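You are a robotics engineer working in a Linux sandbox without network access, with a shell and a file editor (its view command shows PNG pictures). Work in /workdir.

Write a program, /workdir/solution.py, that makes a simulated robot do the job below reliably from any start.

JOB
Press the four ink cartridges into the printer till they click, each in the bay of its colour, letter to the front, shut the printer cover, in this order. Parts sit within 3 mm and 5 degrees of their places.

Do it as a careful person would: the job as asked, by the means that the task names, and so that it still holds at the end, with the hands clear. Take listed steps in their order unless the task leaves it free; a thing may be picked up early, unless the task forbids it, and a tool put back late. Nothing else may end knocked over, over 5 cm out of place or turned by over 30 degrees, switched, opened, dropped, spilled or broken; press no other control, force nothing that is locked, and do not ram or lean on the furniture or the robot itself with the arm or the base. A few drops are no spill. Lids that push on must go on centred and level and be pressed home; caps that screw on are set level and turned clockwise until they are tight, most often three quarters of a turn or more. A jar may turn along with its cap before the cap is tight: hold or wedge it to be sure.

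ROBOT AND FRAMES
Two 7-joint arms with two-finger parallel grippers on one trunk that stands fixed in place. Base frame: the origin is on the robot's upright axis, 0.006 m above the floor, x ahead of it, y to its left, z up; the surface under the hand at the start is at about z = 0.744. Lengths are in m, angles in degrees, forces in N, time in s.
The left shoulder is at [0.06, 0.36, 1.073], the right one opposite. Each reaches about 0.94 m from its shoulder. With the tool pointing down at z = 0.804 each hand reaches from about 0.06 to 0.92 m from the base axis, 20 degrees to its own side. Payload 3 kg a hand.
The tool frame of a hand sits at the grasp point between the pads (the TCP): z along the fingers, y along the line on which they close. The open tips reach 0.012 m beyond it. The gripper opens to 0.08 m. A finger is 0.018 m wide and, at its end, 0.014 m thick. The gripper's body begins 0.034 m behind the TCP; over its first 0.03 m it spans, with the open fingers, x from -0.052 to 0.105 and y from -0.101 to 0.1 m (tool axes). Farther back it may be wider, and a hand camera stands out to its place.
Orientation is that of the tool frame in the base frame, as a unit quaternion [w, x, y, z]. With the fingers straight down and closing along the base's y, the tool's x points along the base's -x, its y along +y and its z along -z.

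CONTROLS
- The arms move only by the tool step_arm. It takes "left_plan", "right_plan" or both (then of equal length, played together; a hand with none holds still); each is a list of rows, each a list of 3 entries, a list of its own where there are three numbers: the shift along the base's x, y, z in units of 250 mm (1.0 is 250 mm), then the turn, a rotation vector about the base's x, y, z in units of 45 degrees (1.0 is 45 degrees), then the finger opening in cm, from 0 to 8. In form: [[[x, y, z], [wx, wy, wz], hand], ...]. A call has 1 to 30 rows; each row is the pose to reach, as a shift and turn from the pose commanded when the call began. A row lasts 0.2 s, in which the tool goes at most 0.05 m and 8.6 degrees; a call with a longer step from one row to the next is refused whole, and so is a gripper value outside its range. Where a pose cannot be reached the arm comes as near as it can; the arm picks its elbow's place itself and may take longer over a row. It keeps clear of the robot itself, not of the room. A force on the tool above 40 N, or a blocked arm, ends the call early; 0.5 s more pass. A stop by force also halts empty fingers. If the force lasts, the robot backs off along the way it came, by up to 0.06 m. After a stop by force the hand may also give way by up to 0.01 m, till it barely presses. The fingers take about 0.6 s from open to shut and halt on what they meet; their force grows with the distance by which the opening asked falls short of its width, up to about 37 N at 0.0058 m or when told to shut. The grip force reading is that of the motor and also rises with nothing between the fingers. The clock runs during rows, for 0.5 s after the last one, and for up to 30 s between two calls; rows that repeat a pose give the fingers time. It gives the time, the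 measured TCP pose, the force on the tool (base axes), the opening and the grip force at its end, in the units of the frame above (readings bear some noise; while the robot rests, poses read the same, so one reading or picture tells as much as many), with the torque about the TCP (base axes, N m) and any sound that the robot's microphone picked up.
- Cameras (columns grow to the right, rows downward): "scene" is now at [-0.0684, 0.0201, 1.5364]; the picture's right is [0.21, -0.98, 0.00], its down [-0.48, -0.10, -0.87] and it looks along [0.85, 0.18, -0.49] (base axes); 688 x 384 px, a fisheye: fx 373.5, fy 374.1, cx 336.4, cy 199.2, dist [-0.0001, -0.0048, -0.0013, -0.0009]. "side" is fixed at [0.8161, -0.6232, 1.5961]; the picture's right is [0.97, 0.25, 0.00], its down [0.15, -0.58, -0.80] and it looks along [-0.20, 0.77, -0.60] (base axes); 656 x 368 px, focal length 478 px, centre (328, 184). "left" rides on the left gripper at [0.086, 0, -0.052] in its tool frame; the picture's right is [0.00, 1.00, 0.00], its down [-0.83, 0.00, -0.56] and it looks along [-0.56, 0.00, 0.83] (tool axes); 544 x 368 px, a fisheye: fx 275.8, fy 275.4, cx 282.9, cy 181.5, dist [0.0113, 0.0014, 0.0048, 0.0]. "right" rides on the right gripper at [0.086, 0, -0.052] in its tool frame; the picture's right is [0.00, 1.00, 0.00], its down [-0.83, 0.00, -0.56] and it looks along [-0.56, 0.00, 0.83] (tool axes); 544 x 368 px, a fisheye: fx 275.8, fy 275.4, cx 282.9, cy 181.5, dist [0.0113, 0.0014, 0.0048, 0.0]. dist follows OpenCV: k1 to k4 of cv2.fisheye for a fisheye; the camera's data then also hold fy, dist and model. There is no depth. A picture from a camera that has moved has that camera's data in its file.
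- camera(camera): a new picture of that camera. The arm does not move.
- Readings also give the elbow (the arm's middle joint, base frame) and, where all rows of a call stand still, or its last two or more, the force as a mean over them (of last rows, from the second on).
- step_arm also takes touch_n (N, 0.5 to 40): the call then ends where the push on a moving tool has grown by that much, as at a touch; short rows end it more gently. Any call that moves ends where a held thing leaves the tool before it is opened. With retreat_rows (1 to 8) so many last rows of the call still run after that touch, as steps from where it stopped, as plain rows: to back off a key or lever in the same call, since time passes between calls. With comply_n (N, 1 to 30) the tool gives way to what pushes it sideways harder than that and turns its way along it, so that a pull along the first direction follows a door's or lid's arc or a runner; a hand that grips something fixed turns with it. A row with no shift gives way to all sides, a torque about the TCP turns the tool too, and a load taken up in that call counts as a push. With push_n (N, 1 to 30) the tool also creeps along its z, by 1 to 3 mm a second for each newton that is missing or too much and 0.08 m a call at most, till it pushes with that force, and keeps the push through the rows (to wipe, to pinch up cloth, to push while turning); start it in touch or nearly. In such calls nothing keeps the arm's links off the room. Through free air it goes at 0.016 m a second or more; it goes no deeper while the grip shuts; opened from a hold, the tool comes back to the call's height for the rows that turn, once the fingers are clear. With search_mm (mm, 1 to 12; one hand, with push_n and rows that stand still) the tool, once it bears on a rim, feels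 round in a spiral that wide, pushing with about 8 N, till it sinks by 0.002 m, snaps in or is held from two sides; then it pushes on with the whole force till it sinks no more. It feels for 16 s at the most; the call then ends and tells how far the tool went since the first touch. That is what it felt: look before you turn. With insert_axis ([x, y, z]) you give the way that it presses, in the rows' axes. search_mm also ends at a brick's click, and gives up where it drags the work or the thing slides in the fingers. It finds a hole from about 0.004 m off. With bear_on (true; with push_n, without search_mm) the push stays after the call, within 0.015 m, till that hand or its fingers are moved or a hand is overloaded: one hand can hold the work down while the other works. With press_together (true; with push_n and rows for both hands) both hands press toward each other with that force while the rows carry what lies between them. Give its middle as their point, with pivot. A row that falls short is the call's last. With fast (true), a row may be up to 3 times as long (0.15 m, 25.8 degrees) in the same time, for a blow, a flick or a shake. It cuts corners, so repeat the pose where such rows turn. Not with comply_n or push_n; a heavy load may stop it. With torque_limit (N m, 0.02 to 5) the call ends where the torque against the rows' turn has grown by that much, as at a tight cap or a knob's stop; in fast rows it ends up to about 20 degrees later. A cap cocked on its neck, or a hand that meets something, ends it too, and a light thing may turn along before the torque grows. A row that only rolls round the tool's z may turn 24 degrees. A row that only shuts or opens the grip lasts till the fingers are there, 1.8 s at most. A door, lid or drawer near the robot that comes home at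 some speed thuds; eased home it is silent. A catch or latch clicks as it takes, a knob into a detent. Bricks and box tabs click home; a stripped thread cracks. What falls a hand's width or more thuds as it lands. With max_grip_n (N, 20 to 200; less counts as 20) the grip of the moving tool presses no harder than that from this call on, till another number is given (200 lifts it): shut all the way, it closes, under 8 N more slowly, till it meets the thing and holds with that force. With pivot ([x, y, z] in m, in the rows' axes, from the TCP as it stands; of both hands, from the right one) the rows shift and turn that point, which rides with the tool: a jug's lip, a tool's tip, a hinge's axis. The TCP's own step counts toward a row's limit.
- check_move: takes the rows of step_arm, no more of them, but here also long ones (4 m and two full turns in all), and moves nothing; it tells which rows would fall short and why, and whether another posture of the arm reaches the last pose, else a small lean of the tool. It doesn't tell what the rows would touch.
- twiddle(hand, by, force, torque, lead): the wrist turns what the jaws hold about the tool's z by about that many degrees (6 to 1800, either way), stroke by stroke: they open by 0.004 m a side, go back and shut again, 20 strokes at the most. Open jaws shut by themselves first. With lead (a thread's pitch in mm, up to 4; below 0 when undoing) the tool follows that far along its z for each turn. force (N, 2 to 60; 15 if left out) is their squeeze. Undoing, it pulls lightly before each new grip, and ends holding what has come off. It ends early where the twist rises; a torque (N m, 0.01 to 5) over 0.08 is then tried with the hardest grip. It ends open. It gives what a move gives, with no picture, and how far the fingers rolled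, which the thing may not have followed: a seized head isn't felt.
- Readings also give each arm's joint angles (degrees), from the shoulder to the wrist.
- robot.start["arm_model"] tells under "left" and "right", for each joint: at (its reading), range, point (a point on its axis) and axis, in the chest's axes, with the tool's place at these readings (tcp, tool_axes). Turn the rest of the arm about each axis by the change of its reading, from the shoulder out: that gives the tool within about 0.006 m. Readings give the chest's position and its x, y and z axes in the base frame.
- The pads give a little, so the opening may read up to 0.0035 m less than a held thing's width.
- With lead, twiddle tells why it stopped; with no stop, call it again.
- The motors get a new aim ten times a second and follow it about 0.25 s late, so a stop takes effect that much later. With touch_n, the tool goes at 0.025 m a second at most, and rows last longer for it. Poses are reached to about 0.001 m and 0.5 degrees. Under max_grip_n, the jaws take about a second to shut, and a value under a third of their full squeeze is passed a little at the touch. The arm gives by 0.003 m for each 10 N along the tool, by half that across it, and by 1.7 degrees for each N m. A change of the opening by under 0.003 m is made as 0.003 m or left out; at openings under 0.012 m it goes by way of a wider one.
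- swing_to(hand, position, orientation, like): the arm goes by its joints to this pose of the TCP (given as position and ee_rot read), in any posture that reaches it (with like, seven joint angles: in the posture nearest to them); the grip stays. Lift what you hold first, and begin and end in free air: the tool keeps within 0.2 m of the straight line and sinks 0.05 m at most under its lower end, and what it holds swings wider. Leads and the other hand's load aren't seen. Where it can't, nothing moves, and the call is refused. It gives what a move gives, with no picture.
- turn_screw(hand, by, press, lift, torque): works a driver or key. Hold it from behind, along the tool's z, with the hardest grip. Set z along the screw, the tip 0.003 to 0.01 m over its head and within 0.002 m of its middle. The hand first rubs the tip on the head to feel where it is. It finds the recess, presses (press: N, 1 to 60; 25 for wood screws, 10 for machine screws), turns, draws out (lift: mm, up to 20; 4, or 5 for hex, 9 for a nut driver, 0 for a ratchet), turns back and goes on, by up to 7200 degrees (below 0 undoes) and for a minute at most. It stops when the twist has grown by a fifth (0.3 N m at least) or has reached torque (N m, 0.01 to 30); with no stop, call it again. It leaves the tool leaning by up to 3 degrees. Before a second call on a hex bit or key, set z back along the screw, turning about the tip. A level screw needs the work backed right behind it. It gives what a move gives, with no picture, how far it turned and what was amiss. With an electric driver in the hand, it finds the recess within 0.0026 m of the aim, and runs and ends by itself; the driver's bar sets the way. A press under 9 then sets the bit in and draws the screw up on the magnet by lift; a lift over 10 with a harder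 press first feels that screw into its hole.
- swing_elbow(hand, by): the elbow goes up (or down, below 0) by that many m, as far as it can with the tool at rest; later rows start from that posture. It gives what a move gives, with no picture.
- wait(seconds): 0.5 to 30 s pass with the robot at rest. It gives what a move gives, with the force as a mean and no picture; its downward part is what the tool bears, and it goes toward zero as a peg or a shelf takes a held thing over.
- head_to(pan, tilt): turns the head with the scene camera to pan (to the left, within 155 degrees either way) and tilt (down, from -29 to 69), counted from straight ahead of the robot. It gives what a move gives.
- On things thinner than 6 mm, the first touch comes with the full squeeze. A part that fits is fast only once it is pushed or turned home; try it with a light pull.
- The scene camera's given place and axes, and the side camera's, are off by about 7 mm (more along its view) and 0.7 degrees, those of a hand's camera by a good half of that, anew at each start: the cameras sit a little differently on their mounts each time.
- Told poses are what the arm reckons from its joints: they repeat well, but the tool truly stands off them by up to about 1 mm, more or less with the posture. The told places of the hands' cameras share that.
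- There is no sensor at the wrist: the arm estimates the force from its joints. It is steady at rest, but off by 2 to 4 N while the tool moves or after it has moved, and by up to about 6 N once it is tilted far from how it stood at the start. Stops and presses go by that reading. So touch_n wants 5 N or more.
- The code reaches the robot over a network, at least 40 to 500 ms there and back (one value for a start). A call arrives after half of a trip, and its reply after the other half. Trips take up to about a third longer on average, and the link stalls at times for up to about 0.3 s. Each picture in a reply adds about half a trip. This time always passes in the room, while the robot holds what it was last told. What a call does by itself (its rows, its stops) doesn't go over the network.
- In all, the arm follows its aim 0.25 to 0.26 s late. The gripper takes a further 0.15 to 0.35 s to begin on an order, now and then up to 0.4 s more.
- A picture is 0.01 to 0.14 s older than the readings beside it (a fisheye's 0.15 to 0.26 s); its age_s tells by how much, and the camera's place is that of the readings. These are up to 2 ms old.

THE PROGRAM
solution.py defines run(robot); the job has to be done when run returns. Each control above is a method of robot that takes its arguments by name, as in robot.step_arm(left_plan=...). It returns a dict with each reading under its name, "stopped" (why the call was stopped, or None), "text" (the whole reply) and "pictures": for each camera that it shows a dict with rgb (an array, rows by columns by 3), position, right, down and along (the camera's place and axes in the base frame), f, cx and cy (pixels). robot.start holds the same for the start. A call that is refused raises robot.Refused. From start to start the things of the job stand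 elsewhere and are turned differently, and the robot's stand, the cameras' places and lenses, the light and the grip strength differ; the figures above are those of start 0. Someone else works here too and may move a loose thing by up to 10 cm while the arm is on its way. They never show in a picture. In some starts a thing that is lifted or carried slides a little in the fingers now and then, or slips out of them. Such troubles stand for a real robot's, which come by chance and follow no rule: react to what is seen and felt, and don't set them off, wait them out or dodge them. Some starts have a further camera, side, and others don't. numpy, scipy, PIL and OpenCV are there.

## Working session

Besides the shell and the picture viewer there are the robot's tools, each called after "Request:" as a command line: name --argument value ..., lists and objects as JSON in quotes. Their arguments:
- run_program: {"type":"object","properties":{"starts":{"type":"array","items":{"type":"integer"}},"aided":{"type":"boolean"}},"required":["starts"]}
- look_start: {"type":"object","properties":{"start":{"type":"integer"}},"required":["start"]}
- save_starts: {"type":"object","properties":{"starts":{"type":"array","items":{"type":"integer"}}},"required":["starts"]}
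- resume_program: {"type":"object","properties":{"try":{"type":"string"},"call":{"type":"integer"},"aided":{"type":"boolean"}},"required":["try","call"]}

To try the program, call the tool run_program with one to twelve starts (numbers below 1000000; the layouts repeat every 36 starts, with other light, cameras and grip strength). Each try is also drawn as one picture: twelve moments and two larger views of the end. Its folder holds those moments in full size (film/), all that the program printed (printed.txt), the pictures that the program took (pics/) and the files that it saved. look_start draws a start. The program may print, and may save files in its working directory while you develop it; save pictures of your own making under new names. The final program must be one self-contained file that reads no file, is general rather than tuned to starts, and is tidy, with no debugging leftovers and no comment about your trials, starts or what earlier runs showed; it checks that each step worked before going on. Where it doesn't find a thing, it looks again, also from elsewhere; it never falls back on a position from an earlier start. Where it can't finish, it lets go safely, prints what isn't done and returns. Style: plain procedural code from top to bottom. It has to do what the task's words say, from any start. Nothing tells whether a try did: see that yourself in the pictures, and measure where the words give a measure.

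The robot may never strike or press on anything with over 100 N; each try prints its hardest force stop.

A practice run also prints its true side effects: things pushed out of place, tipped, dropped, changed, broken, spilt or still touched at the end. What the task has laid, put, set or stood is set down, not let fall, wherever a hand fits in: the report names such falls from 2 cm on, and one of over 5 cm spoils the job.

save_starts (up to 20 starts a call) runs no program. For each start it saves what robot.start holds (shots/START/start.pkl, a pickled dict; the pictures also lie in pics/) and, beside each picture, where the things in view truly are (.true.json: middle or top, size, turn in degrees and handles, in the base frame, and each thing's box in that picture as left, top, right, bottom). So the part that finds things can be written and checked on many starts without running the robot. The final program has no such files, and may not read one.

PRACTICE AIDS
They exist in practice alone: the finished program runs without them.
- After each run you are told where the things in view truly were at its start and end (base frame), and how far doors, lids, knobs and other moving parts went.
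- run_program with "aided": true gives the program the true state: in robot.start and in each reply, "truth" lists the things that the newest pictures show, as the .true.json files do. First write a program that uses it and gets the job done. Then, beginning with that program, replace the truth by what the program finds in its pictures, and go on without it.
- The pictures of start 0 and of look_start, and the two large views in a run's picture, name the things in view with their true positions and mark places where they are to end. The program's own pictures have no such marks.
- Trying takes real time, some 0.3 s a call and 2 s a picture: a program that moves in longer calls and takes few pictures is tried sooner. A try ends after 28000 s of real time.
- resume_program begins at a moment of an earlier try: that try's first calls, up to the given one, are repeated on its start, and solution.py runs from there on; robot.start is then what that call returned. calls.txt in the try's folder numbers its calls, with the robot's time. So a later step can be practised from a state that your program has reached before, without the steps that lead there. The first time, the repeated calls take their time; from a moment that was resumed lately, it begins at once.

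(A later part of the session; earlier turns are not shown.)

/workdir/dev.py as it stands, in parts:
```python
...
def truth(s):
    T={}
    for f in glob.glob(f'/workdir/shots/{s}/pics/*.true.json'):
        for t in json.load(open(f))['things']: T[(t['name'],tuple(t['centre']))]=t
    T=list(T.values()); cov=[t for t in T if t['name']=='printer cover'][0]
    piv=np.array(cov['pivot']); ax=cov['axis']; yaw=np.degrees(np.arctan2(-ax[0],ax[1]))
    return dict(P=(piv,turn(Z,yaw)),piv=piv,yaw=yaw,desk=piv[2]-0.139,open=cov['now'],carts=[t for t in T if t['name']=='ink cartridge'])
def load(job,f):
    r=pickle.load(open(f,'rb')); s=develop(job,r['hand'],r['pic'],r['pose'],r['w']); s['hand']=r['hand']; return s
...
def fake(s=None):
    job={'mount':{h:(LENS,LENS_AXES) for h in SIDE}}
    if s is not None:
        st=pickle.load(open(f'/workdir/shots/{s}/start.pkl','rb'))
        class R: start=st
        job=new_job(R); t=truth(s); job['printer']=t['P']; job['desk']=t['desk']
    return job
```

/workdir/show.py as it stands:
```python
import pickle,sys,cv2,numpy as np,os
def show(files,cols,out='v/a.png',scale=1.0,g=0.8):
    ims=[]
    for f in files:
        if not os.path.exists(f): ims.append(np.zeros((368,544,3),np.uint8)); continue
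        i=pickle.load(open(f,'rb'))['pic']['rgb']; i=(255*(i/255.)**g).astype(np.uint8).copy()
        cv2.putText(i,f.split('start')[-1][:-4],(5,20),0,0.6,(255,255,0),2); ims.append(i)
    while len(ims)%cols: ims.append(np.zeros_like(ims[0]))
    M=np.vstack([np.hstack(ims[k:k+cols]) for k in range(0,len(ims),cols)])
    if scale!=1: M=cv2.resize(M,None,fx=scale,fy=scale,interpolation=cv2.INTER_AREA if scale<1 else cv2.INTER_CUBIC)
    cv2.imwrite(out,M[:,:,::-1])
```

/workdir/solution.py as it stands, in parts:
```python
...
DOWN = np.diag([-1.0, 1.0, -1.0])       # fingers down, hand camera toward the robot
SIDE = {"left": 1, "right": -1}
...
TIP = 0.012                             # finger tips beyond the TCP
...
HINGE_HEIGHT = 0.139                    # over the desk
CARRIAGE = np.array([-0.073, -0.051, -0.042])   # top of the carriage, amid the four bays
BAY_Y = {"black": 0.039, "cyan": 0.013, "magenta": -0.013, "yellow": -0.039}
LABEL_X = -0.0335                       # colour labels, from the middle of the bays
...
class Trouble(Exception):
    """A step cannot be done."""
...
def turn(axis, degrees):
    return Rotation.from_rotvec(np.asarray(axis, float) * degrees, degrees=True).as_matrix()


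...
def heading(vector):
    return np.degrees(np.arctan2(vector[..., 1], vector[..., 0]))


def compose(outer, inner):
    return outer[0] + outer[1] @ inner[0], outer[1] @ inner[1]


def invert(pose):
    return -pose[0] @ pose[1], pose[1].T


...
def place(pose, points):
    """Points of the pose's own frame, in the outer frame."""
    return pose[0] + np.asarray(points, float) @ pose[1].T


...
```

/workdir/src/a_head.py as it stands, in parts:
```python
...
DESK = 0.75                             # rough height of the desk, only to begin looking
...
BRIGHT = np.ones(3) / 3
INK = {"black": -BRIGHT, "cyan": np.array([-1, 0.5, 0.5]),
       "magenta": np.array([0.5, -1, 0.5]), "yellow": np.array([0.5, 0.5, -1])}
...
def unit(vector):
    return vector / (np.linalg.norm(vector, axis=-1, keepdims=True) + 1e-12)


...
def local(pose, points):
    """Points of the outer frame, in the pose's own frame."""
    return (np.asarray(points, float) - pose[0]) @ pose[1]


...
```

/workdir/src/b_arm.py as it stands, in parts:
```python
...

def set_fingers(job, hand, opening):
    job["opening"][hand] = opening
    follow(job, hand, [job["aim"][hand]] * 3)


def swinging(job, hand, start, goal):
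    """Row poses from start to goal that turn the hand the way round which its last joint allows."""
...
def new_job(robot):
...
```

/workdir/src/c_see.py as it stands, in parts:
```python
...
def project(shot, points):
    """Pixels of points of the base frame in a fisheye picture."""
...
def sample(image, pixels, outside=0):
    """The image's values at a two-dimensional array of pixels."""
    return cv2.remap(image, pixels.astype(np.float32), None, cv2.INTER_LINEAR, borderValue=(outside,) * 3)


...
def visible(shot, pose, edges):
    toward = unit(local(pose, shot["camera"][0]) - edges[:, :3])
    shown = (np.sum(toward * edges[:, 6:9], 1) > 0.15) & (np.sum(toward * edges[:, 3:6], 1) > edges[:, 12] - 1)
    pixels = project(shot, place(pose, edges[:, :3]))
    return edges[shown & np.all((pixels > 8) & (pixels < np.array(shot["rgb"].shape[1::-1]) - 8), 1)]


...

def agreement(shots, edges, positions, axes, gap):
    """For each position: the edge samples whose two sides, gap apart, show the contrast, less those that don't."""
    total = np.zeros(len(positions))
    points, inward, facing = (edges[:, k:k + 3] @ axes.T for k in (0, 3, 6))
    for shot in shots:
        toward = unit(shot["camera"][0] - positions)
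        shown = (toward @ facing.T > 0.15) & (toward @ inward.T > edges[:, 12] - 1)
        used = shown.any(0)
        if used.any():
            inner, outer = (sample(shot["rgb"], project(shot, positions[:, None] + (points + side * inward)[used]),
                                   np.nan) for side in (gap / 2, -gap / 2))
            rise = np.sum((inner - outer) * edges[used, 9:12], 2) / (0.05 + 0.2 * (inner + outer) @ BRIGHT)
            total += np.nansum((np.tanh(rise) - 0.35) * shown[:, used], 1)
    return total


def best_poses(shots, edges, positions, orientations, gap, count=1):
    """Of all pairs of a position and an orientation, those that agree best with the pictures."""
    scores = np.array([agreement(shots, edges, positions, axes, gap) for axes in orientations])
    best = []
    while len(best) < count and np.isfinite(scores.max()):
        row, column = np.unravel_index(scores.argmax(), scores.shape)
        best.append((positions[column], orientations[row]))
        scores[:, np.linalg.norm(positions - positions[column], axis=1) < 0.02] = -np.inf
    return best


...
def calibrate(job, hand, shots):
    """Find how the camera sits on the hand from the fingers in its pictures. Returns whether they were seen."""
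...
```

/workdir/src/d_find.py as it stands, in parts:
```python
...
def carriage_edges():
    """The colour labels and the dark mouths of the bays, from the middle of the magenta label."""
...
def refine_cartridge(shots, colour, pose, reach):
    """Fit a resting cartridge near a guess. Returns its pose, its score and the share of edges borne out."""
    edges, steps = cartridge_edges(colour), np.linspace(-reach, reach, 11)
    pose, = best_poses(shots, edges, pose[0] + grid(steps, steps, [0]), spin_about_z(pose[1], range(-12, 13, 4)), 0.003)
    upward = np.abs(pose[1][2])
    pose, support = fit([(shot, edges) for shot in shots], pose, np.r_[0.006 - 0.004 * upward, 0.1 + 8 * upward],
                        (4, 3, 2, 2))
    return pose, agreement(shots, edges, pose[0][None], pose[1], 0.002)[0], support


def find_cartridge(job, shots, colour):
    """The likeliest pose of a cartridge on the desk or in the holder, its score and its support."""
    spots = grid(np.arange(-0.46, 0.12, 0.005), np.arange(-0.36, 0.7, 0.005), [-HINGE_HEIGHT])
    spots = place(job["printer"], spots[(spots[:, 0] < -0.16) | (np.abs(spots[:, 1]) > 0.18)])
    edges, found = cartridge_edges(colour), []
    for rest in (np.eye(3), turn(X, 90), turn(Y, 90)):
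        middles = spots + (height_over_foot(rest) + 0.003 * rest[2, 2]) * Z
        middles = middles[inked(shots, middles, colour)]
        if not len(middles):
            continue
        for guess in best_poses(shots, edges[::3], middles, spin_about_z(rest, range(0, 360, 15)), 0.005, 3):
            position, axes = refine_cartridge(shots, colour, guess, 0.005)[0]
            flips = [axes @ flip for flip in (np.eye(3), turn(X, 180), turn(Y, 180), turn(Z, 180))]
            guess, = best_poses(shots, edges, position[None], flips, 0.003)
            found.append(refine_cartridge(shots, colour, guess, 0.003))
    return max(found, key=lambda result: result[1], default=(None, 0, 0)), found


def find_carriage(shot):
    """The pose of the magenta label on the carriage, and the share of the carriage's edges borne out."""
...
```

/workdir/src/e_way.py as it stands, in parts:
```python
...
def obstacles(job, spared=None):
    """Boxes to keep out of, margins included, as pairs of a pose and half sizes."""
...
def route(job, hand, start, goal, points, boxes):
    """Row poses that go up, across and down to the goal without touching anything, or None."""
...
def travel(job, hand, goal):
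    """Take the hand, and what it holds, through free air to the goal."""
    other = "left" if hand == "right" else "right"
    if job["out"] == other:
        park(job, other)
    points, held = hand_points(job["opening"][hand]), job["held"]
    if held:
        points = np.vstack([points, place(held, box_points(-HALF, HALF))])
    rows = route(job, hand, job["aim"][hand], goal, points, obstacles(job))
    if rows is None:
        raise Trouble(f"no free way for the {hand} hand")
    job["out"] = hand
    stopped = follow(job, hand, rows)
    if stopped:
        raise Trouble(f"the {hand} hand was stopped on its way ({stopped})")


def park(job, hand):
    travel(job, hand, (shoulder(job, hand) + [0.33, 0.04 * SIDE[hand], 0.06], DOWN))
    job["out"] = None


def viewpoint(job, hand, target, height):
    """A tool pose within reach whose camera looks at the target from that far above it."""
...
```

```bash
cd /workdir && cat > src/f_look.py <<'EOF'


# ---------------------------------------------------------------- looking round

def above_fingers(shot):
    """The picture without the rows in which the fingers stand."""
    return dict(shot, rgb=shot["rgb"][:int(project(shot, place(shot["tool"], [0.009, 0.04, TIP]))[1])])


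def find_printer(job):
    """Find the carriage from high up, then measure it from close by."""
    park(job, "left")
    to_label = CARRIAGE + [LABEL_X, BAY_Y["magenta"], 0], np.eye(3)
    for x, y in ((0.7, -0.25), (0.7, -0.1), (0.7, -0.4), (0.55, -0.25), (0.85, -0.25)):
        job["printer"] = None
        travel(job, "right", viewpoint(job, "right", np.array([x, y, DESK + 0.1]), 0.36))
        shots = [photograph(job, "right")]
        label, support = find_carriage(shots[0]) if calibrate(job, "right", shots) else (None, 0)
        if support < 0.6:
            continue
        job["printer"] = compose(label, invert(to_label))
        for height in (0.1, 0.025):
            travel(job, "right", compose(job["printer"], ([-0.085, CARRIAGE[1], height], DOWN)))
            shots.append(photograph(job, "right"))
        calibrate(job, "right", shots)
        label, support = fit([(shot, carriage_edges()) for shot in shots[1:]], label, [0.01] * 3 + [0.05, 0.05, 5],
                             (10, 6, 4, 3, 2, 2))
        if support > 0.6:
            job["printer"] = place(label, -to_label[0]), turn(Z, heading(label[1][:, 0]))
            return
    raise Trouble("the printer's carriage was not found")


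def survey(job, targets, height):
    """Pictures of places on the desk, given in the printer's frame, each by the nearer hand."""
    shots = {hand: [] for hand in SIDE}
    for x, y in targets:
        hand = "left" if y > 0.1 else "right"
        pose = viewpoint(job, hand, place(job["printer"], [x, y, -HINGE_HEIGHT]), height)
        if pose:
            travel(job, hand, pose)
            set_fingers(job, hand, 0.08)
            shots[hand].append(photograph(job, hand))
    if shots["left"] and not calibrate(job, "left", shots["left"]):
        raise Trouble("the left camera does not see the fingers")
    return [above_fingers(shot) for hand in SIDE for shot in shots[hand]]
EOF
python - <<'EOF'
p='/workdir/src/e_way.py'; s=open(p).read()
s=s.replace('''    rows = route(job, hand, job["aim"][hand], goal, points, obstacles(job))
''','''    start = job["aim"][hand]
    rows = route(job, hand, start, goal, points, obstacles(job)) if job["printer"] else swinging(job, hand, start, goal)
''')
open(p,'w').write(s)
p='/workdir/src/b_arm.py'; s=open(p).read()
s=s.replace('''def set_fingers(job, hand, opening):
    job["opening"][hand] = opening
    follow(job, hand, [job["aim"][hand]] * 3)''','''def set_fingers(job, hand, opening):
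    if opening != job["opening"][hand]:
        job["opening"][hand] = opening
        follow(job, hand, [job["aim"][hand]] * 3)''')
open(p,'w').write(s)
EOF
cat > src/y_debug.py <<'EOF'


# ---------------------------------------------------------------- development only
import pickle, inspect, time
np.set_printoptions(precision=1, suppress=True, linewidth=200)
_count = [0]
_photograph = photograph
def LOG(*a):
    with open('log.txt', 'a') as f: print(*a, file=f)
def photograph(job, hand):
    shot = _photograph(job, hand)
    who = inspect.stack()[1].function
    pickle.dump({'pic': shot['lens'], 'pose': shot['tool'], 'w': shot['width'], 'hand': hand, 'truth': job['robot'].__dict__.get('_t'),
                 'job': {k: v for k, v in job.items() if k not in ('robot', 'shots', 'reading')}},
                open(f'{_count[0]:02d}_{who}.pkl', 'wb'))
    _count[0] += 1
    return shot
EOF
cat > src/z_survey.py <<'EOF'

def run(robot):
    job = new_job(robot)
    find_printer(job)
    survey(job, [(-0.12, 0.23), (-0.12, 0.4), (-0.28, 0.27)], 0.28)
    park(job, "left")
EOF
cat > build.sh <<'EOF'
#!/bin/bash
# ./build.sh            final program;  ./build.sh y_debug z_x   with development parts
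cd /workdir; cat src/[a-w]_*.py > solution.py; for f in "$@"; do cat src/$f.py >> solution.py; done; python -m pyflakes solution.py 2>/dev/null; python -c "import solution"; wc -l solution.py
EOF
chmod +x build.sh; ./build.sh y_debug z_survey
cat > sim0.py <<'EOF'
from dev import *
for s in range(36):
    job=fake(s); t0=time.time(); job['printer']=None; P=truth(s)['P']; msg=[]
    def follow(job,hand,rows,**o): job['aim'][hand]=rows[-1]; msg.append(len(rows))
    try:
        park(job,'left'); travel(job,'right',viewpoint(job,'right',np.array([.7,-.25,.85]),.36)); job['printer']=P
        for h in (.1,.025): travel(job,'right',compose(P,([-0.085,-.051,h],DOWN)))
        for x,y in [(-0.12, 0.23), (-0.12, 0.4), (-0.28, 0.27)]:
            v=viewpoint(job,'left',place(P,[x,y,-.139]),.28); travel(job,'left',v)
        park(job,'left')
    except Exception as e: print(s,msg,repr(e))
print(msg,time.time()-t0)
EOF
python sim0.py
```

```text
624 solution.py
0 [] AttributeError("type object 'R' has no attribute 'step_arm'")
1 [] AttributeError("type object 'R' has no attribute 'step_arm'")
2 [] AttributeError("type object 'R' has no attribute 'step_arm'")
3 [] AttributeError("type object 'R' has no attribute 'step_arm'")
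4 [] AttributeError("type object 'R' has no attribute 'step_arm'")
5 [] AttributeError("type object 'R' has no attribute 'step_arm'")
6 [] AttributeError("type object 'R' has no attribute 'step_arm'")
7 [] AttributeError("type object 'R' has no attribute 'step_arm'")
8 [] AttributeError("type object 'R' has no attribute 'step_arm'")
9 [] AttributeError("type object 'R' has no attribute 'step_arm'")
10 [] AttributeError("type object 'R' has no attribute 'step_arm'")
11 [] AttributeError("type object 'R' has no attribute 'step_arm'")
12 [] AttributeError("type object 'R' has no attribute 'step_arm'")
13 [] AttributeError("type object 'R' has no attribute 'step_arm'")
14 [] AttributeError("type object 'R' has no attribute 'step_arm'")
15 [] AttributeError("type object 'R' has no attribute 'step_arm'")
16 [] AttributeError("type object 'R' has no attribute 'step_arm'")
17 [] AttributeError("type object 'R' has no attribute 'step_arm'")
18 [] AttributeError("type object 'R' has no attribute 'step_arm'")
19 [] AttributeError("type object 'R' has no attribute 'step_arm'")
20 [] AttributeError("type object 'R' has no attribute 'step_arm'")
21 [] AttributeError("type object 'R' has no attribute 'step_arm'")
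22 [] AttributeError("type object 'R' has no attribute 'step_arm'")
23 [] AttributeError("type object 'R' has no attribute 'step_arm'")
24 [] AttributeError("type object 'R' has no attribute 'step_arm'")
25 [] AttributeError("type object 'R' has no attribute 'step_arm'")
26 [] AttributeError("type object 'R' has no attribute 'step_arm'")
27 [] AttributeError("type object 'R' has no attribute 'step_arm'")
28 [] AttributeError("type object 'R' has no attribute 'step_arm'")
29 [] AttributeError("type object 'R' has no attribute 'step_arm'")
30 [] AttributeError("type object 'R' has no attribute 'step_arm'")
31 [] AttributeError("type object 'R' has no attribute 'step_arm'")
32 [] AttributeError("type object 'R' has no attribute 'step_arm'")
33 [] AttributeError("type object 'R' has no attribute 'step_arm'")
34 [] AttributeError("type object 'R' has no attribute 'step_arm'")
35 [] AttributeError("type object 'R' has no attribute 'step_arm'")
[] 0.002171754837036133
```

```bash
cd /workdir && sed -i 's/^from dev import \*/from dev import *\nimport dev/; s/^    try:/    dev.follow=follow\n    try:/' sim0.py && python sim0.py 2>&1 | tail -12; wc -l src/*
```

```text
[9, 6, 7, 5, 15, 18, 7, 9, 15] 0.14896583557128906
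   91 src/a_head.py
  137 src/b_arm.py
  150 src/c_see.py
   78 src/d_find.py
   99 src/e_way.py
   46 src/f_look.py
   45 src/x_collect.py
   17 src/y_debug.py
    6 src/z_survey.py
  669 total
```

Request:
run_program --starts '[5,7,9,13,14,16,18,34,21,22,27,10]'

```text
start 5: the program ran to its end; ended at 35 s after 21 calls; force stops 0; side effects: none; picture: runs/008_start5/film.png
truly, at the start (base frame, m): ink cartridge middle [0.589, -0.066, 0.791], turned 98.0 degrees; ink cartridge middle [0.599, -0.137, 0.791], turned 98.0 degrees; ink cartridge middle [0.597, -0.101, 0.791], turned -82.0 degrees; ink cartridge middle [0.575, 0.022, 0.766], turned 162.0 degrees; printer cover middle [0.775, -0.345, 0.973], turned to 106.1 degrees (shut 0.0, open 125.0)
truly, at the end (base frame, m): ink cartridge middle [0.589, -0.066, 0.791], turned 98.0 degrees; ink cartridge middle [0.599, -0.137, 0.791], turned 98.0 degrees; ink cartridge middle [0.597, -0.101, 0.791], turned -82.0 degrees; ink cartridge middle [0.575, 0.022, 0.766], turned 162.0 degrees; printer cover middle [0.775, -0.345, 0.973], turned to 106.1 degrees (shut 0.0, open 125.0)
truly, parts that move: printer cover turns from 0 (shut) to 125 (open) degrees: 106.1 at the start, 106.1 to 106.1 on the way, 106.1 at the end; end desk cable flap turns from 0 (shut) to 95 (open) degrees: 17.7 at the start, 17.7 to 17.7 on the way, 17.7 at the end

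start 7: the program ran to its end; ended at 33 s after 21 calls; force stops 0; side effects: none; picture: runs/008_start7/film.png
truly, at the start (base frame, m): ink cartridge middle [0.675, 0.064, 0.787], turned 82.0 degrees; ink cartridge middle [0.665, -0.008, 0.787], turned 82.0 degrees; ink cartridge middle [0.673, 0.028, 0.787], turned -98.0 degrees; ink cartridge middle [0.772, 0.018, 0.762], turned 17.0 degrees; printer cover middle [0.81, -0.262, 0.966], turned to 112.8 degrees (shut 0.0, open 125.0)
truly, at the end (base frame, m): ink cartridge middle [0.675, 0.064, 0.787], turned 82.0 degrees; ink cartridge middle [0.665, -0.008, 0.787], turned 82.0 degrees; ink cartridge middle [0.673, 0.028, 0.787], turned -98.0 degrees; ink cartridge middle [0.772, 0.018, 0.762], turned 17.0 degrees; printer cover middle [0.81, -0.262, 0.966], turned to 112.8 degrees (shut 0.0, open 125.0)
truly, parts that move: printer cover turns from 0 (shut) to 125 (open) degrees: 112.8 at the start, 112.8 to 112.8 on the way, 112.8 at the end; end desk cable flap turns from 0 (shut) to 95 (open) degrees: -0 at the start, -0 to -0 on the way, -0 at the end

start 9: the program ran to its end; ended at 38 s after 21 calls; force stops 0; side effects: none; picture: runs/008_start9/film.png
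truly, at the start (base frame, m): ink cartridge middle [0.55, 0.064, 0.767], turned -99.0 degrees; ink cartridge middle [0.647, -0.02, 0.792], turned 96.0 degrees; ink cartridge middle [0.646, 0.016, 0.792], turned -84.0 degrees; ink cartridge middle [0.638, 0.088, 0.792], turned -84.0 degrees; printer cover middle [0.811, -0.222, 0.974], turned to 106.6 degrees (shut 0.0, open 125.0)
truly, at the end (base frame, m): ink cartridge middle [0.55, 0.064, 0.767], turned -99.0 degrees; ink cartridge middle [0.647, -0.02, 0.792], turned 96.0 degrees; ink cartridge middle [0.646, 0.016, 0.792], turned -84.0 degrees; ink cartridge middle [0.638, 0.088, 0.792], turned -84.0 degrees; printer cover middle [0.811, -0.222, 0.974], turned to 106.6 degrees (shut 0.0, open 125.0); yellow plug middle [0.515, 0.269, 0.765], turned -170.0 degrees; blue plug middle [0.592, 0.266, 0.765], turned -170.0 degrees
truly, parts that move: printer cover turns from 0 (shut) to 125 (open) degrees: 106.6 at the start, 106.6 to 106.6 on the way, 106.6 at the end; end desk cable flap turns from 0 (shut) to 95 (open) degrees: 16.3 at the start, 16.3 to 16.3 on the way, 16.3 at the end

start 13: the program ran to its end; ended at 33 s after 21 calls; force stops 0; side effects: none; picture: runs/008_start13/film.png
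truly, at the start (base frame, m): ink cartridge middle [0.667, 0.196, 0.762], turned 15.0 degrees; ink cartridge middle [0.735, 0.004, 0.787], turned 89.0 degrees; ink cartridge middle [0.738, 0.04, 0.787], turned -91.0 degrees; ink cartridge middle [0.739, 0.112, 0.787], turned -91.0 degrees; printer cover middle [0.864, -0.22, 0.967], turned to 110.7 degrees (shut 0.0, open 125.0)
truly, at the end (base frame, m): ink cartridge middle [0.667, 0.196, 0.762], turned 15.0 degrees; ink cartridge middle [0.735, 0.004, 0.787], turned 89.0 degrees; ink cartridge middle [0.738, 0.04, 0.787], turned -91.0 degrees; ink cartridge middle [0.739, 0.112, 0.787], turned -91.0 degrees; printer cover middle [0.864, -0.22, 0.967], turned to 110.7 degrees (shut 0.0, open 125.0)
truly, parts that move: printer cover turns from 0 (shut) to 125 (open) degrees: 110.7 at the start, 110.7 to 110.7 on the way, 110.7 at the end; end desk cable flap turns from 0 (shut) to 95 (open) degrees: -0 at the start, -0 to -0 on the way, -0 at the end

start 14: the program ran to its end; ended at 32 s after 21 calls; force stops 0; side effects: none; picture: runs/008_start14/film.png
truly, at the start (base frame, m): ink cartridge middle [0.62, 0.236, 0.777], turned 100.0 degrees; ink cartridge middle [0.632, 0.165, 0.777], turned 100.0 degrees; ink cartridge middle [0.629, 0.201, 0.777], turned -80.0 degrees; ink cartridge middle [0.475, 0.294, 0.752], turned -176.0 degrees; printer cover middle [0.822, -0.038, 0.949], turned to 124.3 degrees (shut 0.0, open 125.0)
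truly, at the end (base frame, m): ink cartridge middle [0.62, 0.236, 0.777], turned 100.0 degrees; ink cartridge middle [0.632, 0.165, 0.777], turned 100.0 degrees; ink cartridge middle [0.629, 0.201, 0.777], turned -80.0 degrees; ink cartridge middle [0.475, 0.294, 0.752], turned -176.0 degrees; printer cover middle [0.822, -0.038, 0.949], turned to 124.3 degrees (shut 0.0, open 125.0); yellow plug middle [0.502, 0.447, 0.75], turned -170.0 degrees; green plug middle [0.553, 0.369, 0.749], turned -170.0 degrees; blue plug middle [0.58, 0.445, 0.75], turned -170.0 degrees
truly, parts that move: printer cover turns from 0 (shut) to 125 (open) degrees: 124.3 at the start, 124.3 to 124.3 on the way, 124.3 at the end; end desk cable flap turns from 0 (shut) to 95 (open) degrees: -0 at the start, -0 to -0 on the way, -0 at the end

start 16: the program ran to its end; ended at 35 s after 21 calls; force stops 0; side effects: none; picture: runs/008_start16/film.png
truly, at the start (base frame, m): ink cartridge middle [0.791, 0.019, 0.759], turned 164.0 degrees; ink cartridge middle [0.564, -0.011, 0.784], turned 60.0 degrees; ink cartridge middle [0.584, 0.019, 0.784], turned -120.0 degrees; ink cartridge middle [0.62, 0.081, 0.784], turned -120.0 degrees; printer cover middle [0.799, -0.276, 0.962], turned to 115.9 degrees (shut 0.0, open 125.0)
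truly, at the end (base frame, m): ink cartridge middle [0.791, 0.019, 0.759], turned 164.0 degrees; ink cartridge middle [0.564, -0.011, 0.784], turned 60.0 degrees; ink cartridge middle [0.584, 0.019, 0.784], turned -120.0 degrees; ink cartridge middle [0.62, 0.081, 0.784], turned -120.0 degrees; printer cover middle [0.799, -0.276, 0.962], turned to 115.9 degrees (shut 0.0, open 125.0)
truly, parts that move: printer cover turns from 0 (shut) to 125 (open) degrees: 115.9 at the start, 115.9 to 115.9 on the way, 115.9 at the end; end desk cable flap turns from 0 (shut) to 95 (open) degrees: 15.3 at the start, 15.3 to 15.3 on the way, 15.3 at the end

start 18: the program ran to its end; ended at 33 s after 21 calls; force stops 0; side effects: none; picture: runs/008_start18/film.png
truly, at the start (base frame, m): ink cartridge middle [0.544, 0.205, 0.759], turned 130.0 degrees; ink cartridge middle [0.698, 0.056, 0.784], turned 88.0 degrees; ink cartridge middle [0.703, 0.092, 0.784], turned -92.0 degrees; ink cartridge middle [0.705, 0.164, 0.784], turned -92.0 degrees; printer cover middle [0.841, -0.157, 0.964], turned to 110.9 degrees (shut 0.0, open 125.0)
truly, at the end (base frame, m): ink cartridge middle [0.544, 0.205, 0.759], turned 130.0 degrees; ink cartridge middle [0.698, 0.056, 0.784], turned 88.0 degrees; ink cartridge middle [0.703, 0.092, 0.784], turned -92.0 degrees; ink cartridge middle [0.705, 0.164, 0.784], turned -92.0 degrees; printer cover middle [0.841, -0.157, 0.964], turned to 110.9 degrees (shut 0.0, open 125.0); yellow plug middle [0.558, 0.343, 0.758], turned -173.0 degrees
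truly, parts that move: printer cover turns from 0 (shut) to 125 (open) degrees: 110.9 at the start, 110.9 to 110.9 on the way, 110.9 at the end; end desk cable flap turns from 0 (shut) to 95 (open) degrees: -0 at the start, -0 to -0 on the way, -0 at the end

start 34: the program ran to its end; ended at 43 s after 21 calls; force stops 0; side effects: none; picture: runs/008_start34/film.png
truly, at the start (base frame, m): ink cartridge middle [0.666, 0.041, 0.775], turned 130.0 degrees; ink cartridge middle [0.713, -0.014, 0.775], turned 130.0 degrees; ink cartridge middle [0.692, 0.015, 0.775], turned -50.0 degrees; ink cartridge middle [0.601, 0.114, 0.75], turned 124.0 degrees; printer cover middle [0.885, -0.232, 0.95], turned to 120.0 degrees (shut 0.0, open 125.0)
truly, at the end (base frame, m): ink cartridge middle [0.666, 0.041, 0.775], turned 130.0 degrees; ink cartridge middle [0.713, -0.014, 0.775], turned 130.0 degrees; ink cartridge middle [0.692, 0.015, 0.775], turned -50.0 degrees; ink cartridge middle [0.601, 0.114, 0.75], turned 124.0 degrees; printer cover middle [0.885, -0.232, 0.95], turned to 120.0 degrees (shut 0.0, open 125.0); yellow plug middle [0.551, 0.241, 0.749], turned -168.0 degrees
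truly, parts that move: printer cover turns from 0 (shut) to 125 (open) degrees: 120 at the start, 120 to 120 on the way, 120 at the end; end desk cable flap turns from 0 (shut) to 95 (open) degrees: -0 at the start, -0 to -0 on the way, -0 at the end

start 21: the program ran to its end; ended at 34 s after 21 calls; force stops 0; side effects: none; picture: runs/008_start21/film.png
truly, at the start (base frame, m): ink cartridge middle [0.664, 0.068, 0.776], turned 94.0 degrees; ink cartridge middle [0.668, -0.003, 0.776], turned 94.0 degrees; ink cartridge middle [0.801, -0.048, 0.771], turned 53.0 degrees; ink cartridge middle [0.664, 0.105, 0.776], turned -86.0 degrees; printer cover middle [0.758, -0.284, 0.955], turned to 111.5 degrees (shut 0.0, open 125.0)
truly, at the end (base frame, m): ink cartridge middle [0.664, 0.068, 0.776], turned 94.0 degrees; ink cartridge middle [0.668, -0.003, 0.776], turned 94.0 degrees; ink cartridge middle [0.801, -0.048, 0.771], turned 53.0 degrees; ink cartridge middle [0.664, 0.105, 0.776], turned -86.0 degrees; printer cover middle [0.758, -0.284, 0.955], turned to 111.5 degrees (shut 0.0, open 125.0)
truly, parts that move: printer cover turns from 0 (shut) to 125 (open) degrees: 111.5 at the start, 111.5 to 111.5 on the way, 111.5 at the end; end desk cable flap turns from 0 (shut) to 95 (open) degrees: -0 at the start, -0 to -0 on the way, -0 at the end

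start 22: the program ran to its end; ended at 34 s after 21 calls; force stops 0; side effects: none; picture: runs/008_start22/film.png
truly, at the start (base frame, m): ink cartridge middle [0.696, 0.177, 0.783], turned 77.0 degrees; ink cartridge middle [0.68, 0.107, 0.783], turned 77.0 degrees; ink cartridge middle [0.691, 0.141, 0.783], turned -103.0 degrees; ink cartridge middle [0.813, 0.243, 0.778], turned -104.0 degrees; printer cover middle [0.846, -0.163, 0.955], turned to 123.2 degrees (shut 0.0, open 125.0)
truly, at the end (base frame, m): ink cartridge middle [0.696, 0.177, 0.783], turned 77.0 degrees; ink cartridge middle [0.68, 0.107, 0.783], turned 77.0 degrees; ink cartridge middle [0.691, 0.141, 0.783], turned -103.0 degrees; ink cartridge middle [0.813, 0.243, 0.778], turned -104.0 degrees; printer cover middle [0.846, -0.163, 0.955], turned to 123.2 degrees (shut 0.0, open 125.0)
truly, parts that move: printer cover turns from 0 (shut) to 125 (open) degrees: 123.2 at the start, 123.2 to 123.2 on the way, 123.2 at the end; end desk cable flap turns from 0 (shut) to 95 (open) degrees: 7.7 at the start, 7.7 to 7.7 on the way, 7.7 at the end

start 27: the program ran to its end; ended at 40 s after 21 calls; force stops 0; side effects: none; picture: runs/008_start27/film.png
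truly, at the start (base frame, m): ink cartridge middle [0.775, 0.106, 0.778], turned -85.0 degrees; ink cartridge middle [0.585, -0.026, 0.783], turned 73.0 degrees; ink cartridge middle [0.599, 0.007, 0.783], turned -107.0 degrees; ink cartridge middle [0.62, 0.076, 0.783], turned -107.0 degrees; printer cover middle [0.785, -0.267, 0.965], turned to 105.7 degrees (shut 0.0, open 125.0)
truly, at the end (base frame, m): ink cartridge middle [0.775, 0.106, 0.778], turned -85.0 degrees; ink cartridge middle [0.585, -0.026, 0.783], turned 73.0 degrees; ink cartridge middle [0.599, 0.007, 0.783], turned -107.0 degrees; ink cartridge middle [0.62, 0.076, 0.783], turned -107.0 degrees; printer cover middle [0.785, -0.267, 0.965], turned to 105.7 degrees (shut 0.0, open 125.0)
truly, parts that move: printer cover turns from 0 (shut) to 125 (open) degrees: 105.7 at the start, 105.7 to 105.7 on the way, 105.7 at the end; end desk cable flap turns from 0 (shut) to 95 (open) degrees: -0 at the start, -0 to -0 on the way, -0 at the end

start 10: the program ran to its end; ended at 33 s after 21 calls; force stops 0; side effects: none; picture: runs/008_start10/film.png
truly, at the start (base frame, m): ink cartridge middle [0.801, 0.141, 0.78], turned 48.0 degrees; ink cartridge middle [0.753, 0.087, 0.78], turned 48.0 degrees; ink cartridge middle [0.779, 0.112, 0.78], turned -132.0 degrees; ink cartridge middle [0.827, 0.166, 0.78], turned -132.0 degrees; printer cover middle [0.835, -0.169, 0.955], turned to 120.0 degrees (shut 0.0, open 125.0)
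truly, at the end (base frame, m): ink cartridge middle [0.801, 0.141, 0.78], turned 48.0 degrees; ink cartridge middle [0.753, 0.087, 0.78], turned 48.0 degrees; ink cartridge middle [0.779, 0.112, 0.78], turned -132.0 degrees; ink cartridge middle [0.827, 0.166, 0.78], turned -132.0 degrees; printer cover middle [0.835, -0.169, 0.955], turned to 120.0 degrees (shut 0.0, open 125.0)
truly, parts that move: printer cover turns from 0 (shut) to 125 (open) degrees: 120 at the start, 120 to 120 on the way, 120 at the end; end desk cable flap turns from 0 (shut) to 95 (open) degrees: -0 at the start, -0 to -0 on the way, -0 at the end
```

```bash
cd /workdir && ls runs/008_start5 && python -c "
from show import *
show([f'runs/008_start{s}/0{k}_survey.pkl' for s in (7,9,16,22) for k in (3,4,5)],3)"
```

```text
00_find_printer.pkl
01_find_printer.pkl
02_find_printer.pkl
03_survey.pkl
04_survey.pkl
05_survey.pkl
calls.txt
film
film.png
pics
printed.txt
solution.py
```

View /workdir/v/a.png

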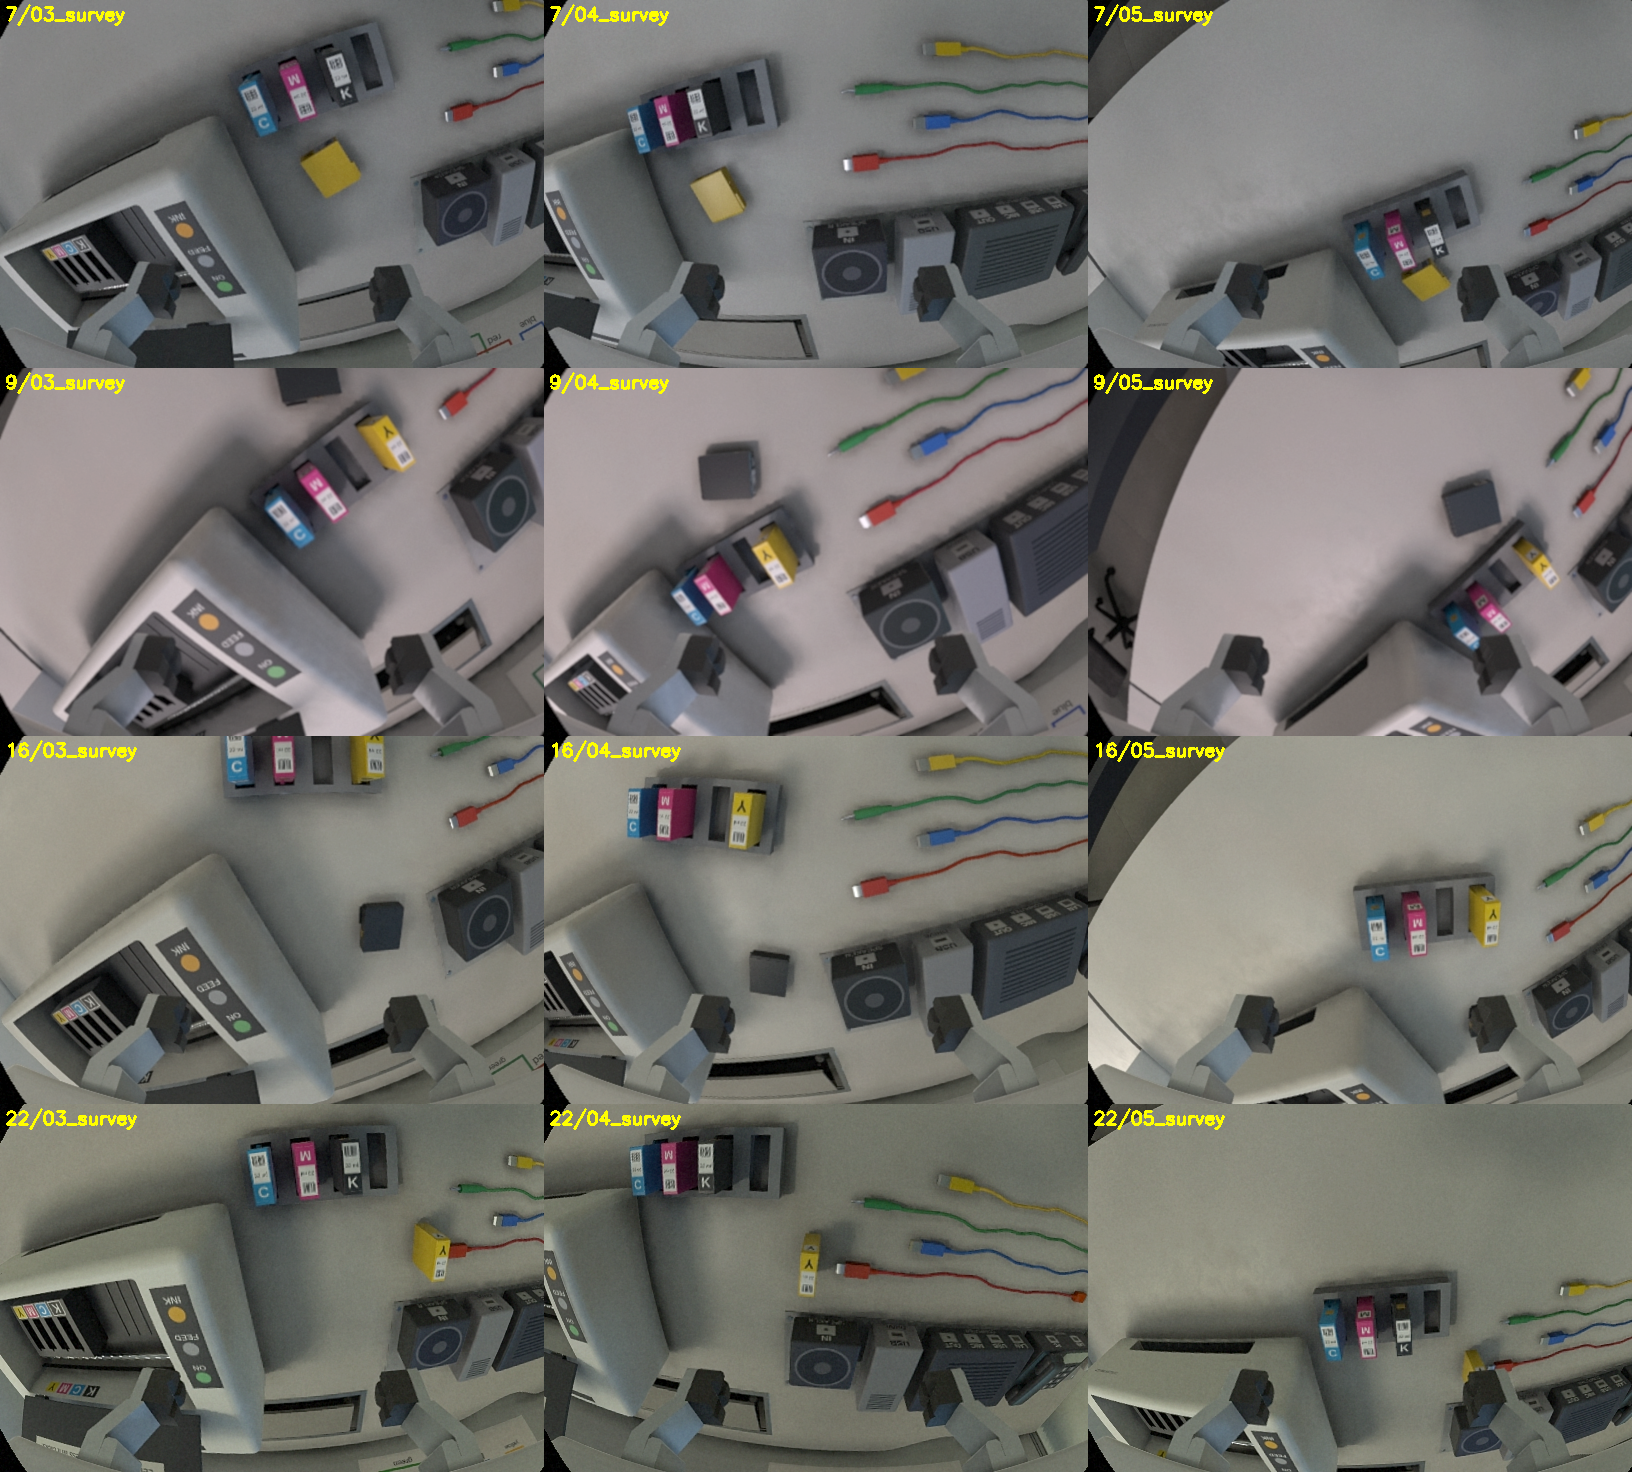

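```bash
cd /workdir && python - <<'EOF'
p='/workdir/src/c_see.py'; s=open(p).read()
a=s.index('def agreement('); b=s.index('def best_poses(')
s=s[:a]+'''def agreement(shots, edges, positions, axes, gap):
    """For each position: the edge samples whose two sides, gap apart, show the contrast, less those that don't."""
    total = np.zeros(len(positions))
    points, inward, facing = (edges[:, k:k + 3] @ axes.T for k in (0, 3, 6))
    step = unit(inward - edges[:, 12:] * facing) * gap / 2
    for shot in shots:
        toward = unit(shot["camera"][0] - positions)
        shown = (toward @ facing.T > 0.3 * (1 - edges[:, 12])) & (toward @ inward.T > edges[:, 12] - 1)
        used = shown.any(0)
        if used.any():
            inner, outer = (sample(shot["rgb"], project(shot, positions[:, None] + side[used]), np.nan)
                            for side in (points + step, points - step))
            rise = np.sum((inner - outer) * edges[used, 9:12], 2) / (0.04 + 0.12 * (inner + outer) @ BRIGHT)
            total += np.nansum((np.tanh(rise) - 0.25) * shown[:, used], 1)
    return total


'''+s[b:]
s=s.replace("shown = (np.sum(toward * edges[:, 6:9], 1) > 0.15) & (np.sum(toward * edges[:, 3:6], 1) > edges[:, 12] - 1)","shown = ((np.sum(toward * edges[:, 6:9], 1) > 0.3 * (1 - edges[:, 12]))\n             & (np.sum(toward * edges[:, 3:6], 1) > edges[:, 12] - 1))")
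open(p,'w').write(s)
EOF
sed -i 's/pose\[0\]\[None\], pose\[1\], 0.002)/pose[0][None], pose[1], 0.004)/; s/range(-12, 13, 4)), 0.003)/range(-12, 13, 4)), 0.004)/; s/flips, 0.003)/flips, 0.004)/; s/range(0, 360, 15)), 0.005, 3)/range(0, 360, 15)), 0.006, 3)/' src/d_find.py
cat >> dev.py <<'EOF'
def loadrun(d,pat):
    out=[]
    for f in sorted(glob.glob(f'{d}/{pat}.pkl')):
        r=pickle.load(open(f,'rb')); job=dict(r['job']); out.append(load(job,f)); out[-1]['job']=job; out[-1]['file']=f
    return out
def surveyshots(d,n=9):
    L=loadrun(d,'*_survey')[:n]; job=L[-1]['job']; job['mount']=dict(job['mount']); calibrate(job,'left',[s for s in L if s['hand']=='left'])
    return job,[above_fingers(s) for s in L]
EOF
cat > t5.py <<'EOF'
from dev import *
ims=[]; out={}
for s in map(int,sys.argv[2:]):
    t=truth(s); job,shots=surveyshots(f'runs/008_start{s}')
    for c in INK:
        t0=time.time(); (p,sc,sup),found=find_cartridge(job,shots,c)
        if p is None: print(s,c,'none'); continue
        tc=min(t['carts'],key=lambda k:np.linalg.norm(k['centre']-p[0])); out[s,c]=p
        others=[f[1] for f in found if np.linalg.norm(f[0][0]-p[0])>0.025]; same=[f[1] for f in found if np.linalg.norm(f[0][0]-p[0])<0.025 and np.abs(f[0][1]-p[1]).max()>0.5]
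        print(s,c[:3],(local(p,tc['centre'])*1000).round(1),p[1][2].round(0).astype(int),round((heading(p[1][:,0 if p[1][2,2]**2>.5 else 2])-90-tc['yaw']+180)%360-180,1),'score',round(sc),round(sup,2),'next',round(max(others+[-99])),round(max(same+[-99])),'t',round(time.time()-t0,1))
pickle.dump(out,open(f'v/found{sys.argv[1]}.pkl','wb'))
EOF
export OMP_NUM_THREADS=1; python t5.py a 5 7 9 13 14 16 > v/l1.txt 2>&1 & python t5.py b 18 34 21 22 27 10 > v/l2.txt 2>&1; wait; cat v/l1.txt v/l2.txt
```

```text
5 bla [ -14.2 -137.3  -21.3] [1 0 0] -157.6 score 86 0.57 next 65 56 t 9.8
5 cya [ 1.2 -0.6 -0.2] [0 0 1] 0.9 score 83 0.55 next 19 27 t 0.9
5 mag [ 2.   0.1 -0.6] [0 0 1] 0.4 score 81 0.48 next 1 32 t 0.9
5 yel [0.5 2.5 1.7] [ 0 -1  0] 99.9 score 139 0.71 next 43 46 t 1.0
7 bla [ -14.3  -61.1 -293.2] [1 0 0] -25.9 score 66 0.6 next 45 48 t 8.2
7 cya [ 1.3 -0.7  0.6] [0 0 1] -0.3 score 76 0.51 next 18 18 t 1.0
7 mag [ 2.  1. -0.] [0 0 1] -0.4 score 84 0.64 next 27 28 t 1.0
7 yel [ 2.  -0.7 -0.3] [ 0 -1  0] 78.4 score 101 0.69 next 42 96 t 1.4
9 bla [ 1.2 -1.7  0.6] [ 0 -1  0] 78.1 score 84 0.73 next 84 -99 t 9.6
9 cya [ 0.7 -2.1 -0.2] [0 0 1] -0.5 score 70 0.45 next 10 43 t 0.9
9 mag [ 2.1  1.5 -0.4] [0 0 1] -0.2 score 64 0.46 next 18 28 t 0.9
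9 yel [ 1.7  1.9 -0.2] [0 0 1] -0.4 score 145 0.59 next 31 52 t 0.9
13 bla [ 1.9 -1.7 -0.5] [ 0 -1  0] 77.8 score 114 0.81 next 59 -99 t 7.8
13 cya [ 1.4 -1.9  0.1] [0 0 1] -0.3 score 62 0.54 next 11 31 t 0.9
13 mag [ 1.   1.3 -0.1] [0 0 1] 1.6 score 82 0.64 next 13 34 t 0.8
13 yel [ 1.6  0.6 -0.8] [0 0 1] -0.6 score 152 0.8 next 35 55 t 1.0
14 bla [   8.7 -131.6  -60.2] [1 0 0] -73.7 score 60 0.4 next 57 -99 t 8.4
14 cya [ 1.6 -1.8 -0.3] [0 0 1] -1.2 score 70 0.53 next 8 38 t 0.8
14 mag [ 1.9  1.4 -0.7] [0 0 1] -0.2 score 60 0.54 next -5 20 t 0.7
14 yel [ 0.4  0.4 -0. ] [0 1 0] -102.1 score 85 0.78 next 26 81 t 1.0
16 bla [-0.7 -0.   0.7] [ 0 -1  0] 77.9 score 88 0.87 next 47 -99 t 7.3
16 cya [-0.2 -0.9  0.1] [0 0 1] 1.4 score 94 0.67 next 20 31 t 0.9
16 mag [ 2.5  0.5 -0.5] [0 0 1] 0.4 score 98 0.66 next 15 11 t 0.8
16 yel [ 3.   0.3 -0.7] [0 0 1] -0.4 score 155 0.63 next 18 39 t 1.1
18 bla [-0.2 -0.6 -0.5] [0 1 0] -101.2 score 95 0.81 next 61 -99 t 8.1
18 cya [0.5 0.2 0.2] [0 0 1] 0.3 score 67 0.65 next 16 32 t 0.9
18 mag [ 3.4 -0.7 -1.2] [0 0 1] -0.2 score 67 0.54 next 7 18 t 0.8
18 yel [ 2.7 -0.2 -1.1] [0 0 1] -0.4 score 131 0.67 next 21 42 t 0.9
34 bla [   8.9 -114.3  -93.8] [1 0 0] -119.0 score 75 0.54 next 58 30 t 8.3
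34 cya [0.5 0.7 0.3] [0 0 1] 1.2 score 39 0.47 next 23 10 t 1.0
34 mag [ 1.8 -1.4 -0.1] [0 0 1] -0.1 score 68 0.5 next 3 18 t 0.9
34 yel [ 2.7  1.8 -1.9] [ 0 -1  0] -87.4 score 121 0.82 next -99 72 t 1.0
21 bla [  10.  -158.7 -202.2] [1 0 0] 74.6 score 51 0.54 next 47 -99 t 7.7
21 cya [ 2.8 -1.4  1.5] [0 0 1] 0.3 score 83 0.65 next 10 22 t 1.0
21 mag [ 2.8  0.1 -1.8] [0 0 1] -0.2 score 47 0.77 next 4 27 t 1.0
21 yel [0.5 1.1 0.5] [0 0 1] -1.2 score 148 0.7 next 45 15 t 1.3
22 bla [  7.4 -29.1 -17.8] [1 0 0] 89.0 score 50 0.39 next 44 -99 t 9.8
22 cya [ 1.2 -1.6  2.1] [0 0 1] -1.6 score 110 0.54 next 8 51 t 1.0
22 mag [2.3 0.4 0.9] [0 0 1] -0.7 score 127 0.66 next 11 62 t 0.9
22 yel [ 3.2  0.1 -0.7] [0 0 1] -0.4 score 116 0.8 next 34 51 t 1.3
27 bla [ 2.1  0.5 -0.1] [0 0 1] -0.5 score 99 0.81 next 54 -99 t 7.2
27 cya [ 2.  -1.6  0.7] [0 0 1] 0.4 score 74 0.53 next 12 23 t 0.9
27 mag [1.5 1.2 0.6] [0 0 1] 1.0 score 112 0.61 next 12 22 t 0.9
27 yel [1.1 0.8 0.4] [0 0 1] -1.2 score 137 0.66 next 37 38 t 1.1
10 bla [   9.7  -26.3 -235. ] [1 0 0] 123.7 score 48 0.54 next 40 40 t 7.3
10 cya [ 0.8  0.6 -2.3] [0 0 1] 0.3 score 90 0.7 next 4 41 t 0.9
10 mag [ 1.4 -0.2 -2.2] [0 0 1] 0.3 score 82 0.62 next 8 30 t 1.0
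10 yel [ 0.3 -0.4 -0.7] [0 0 1] -0.0 score 90 0.63 next 30 44 t 1.3
```

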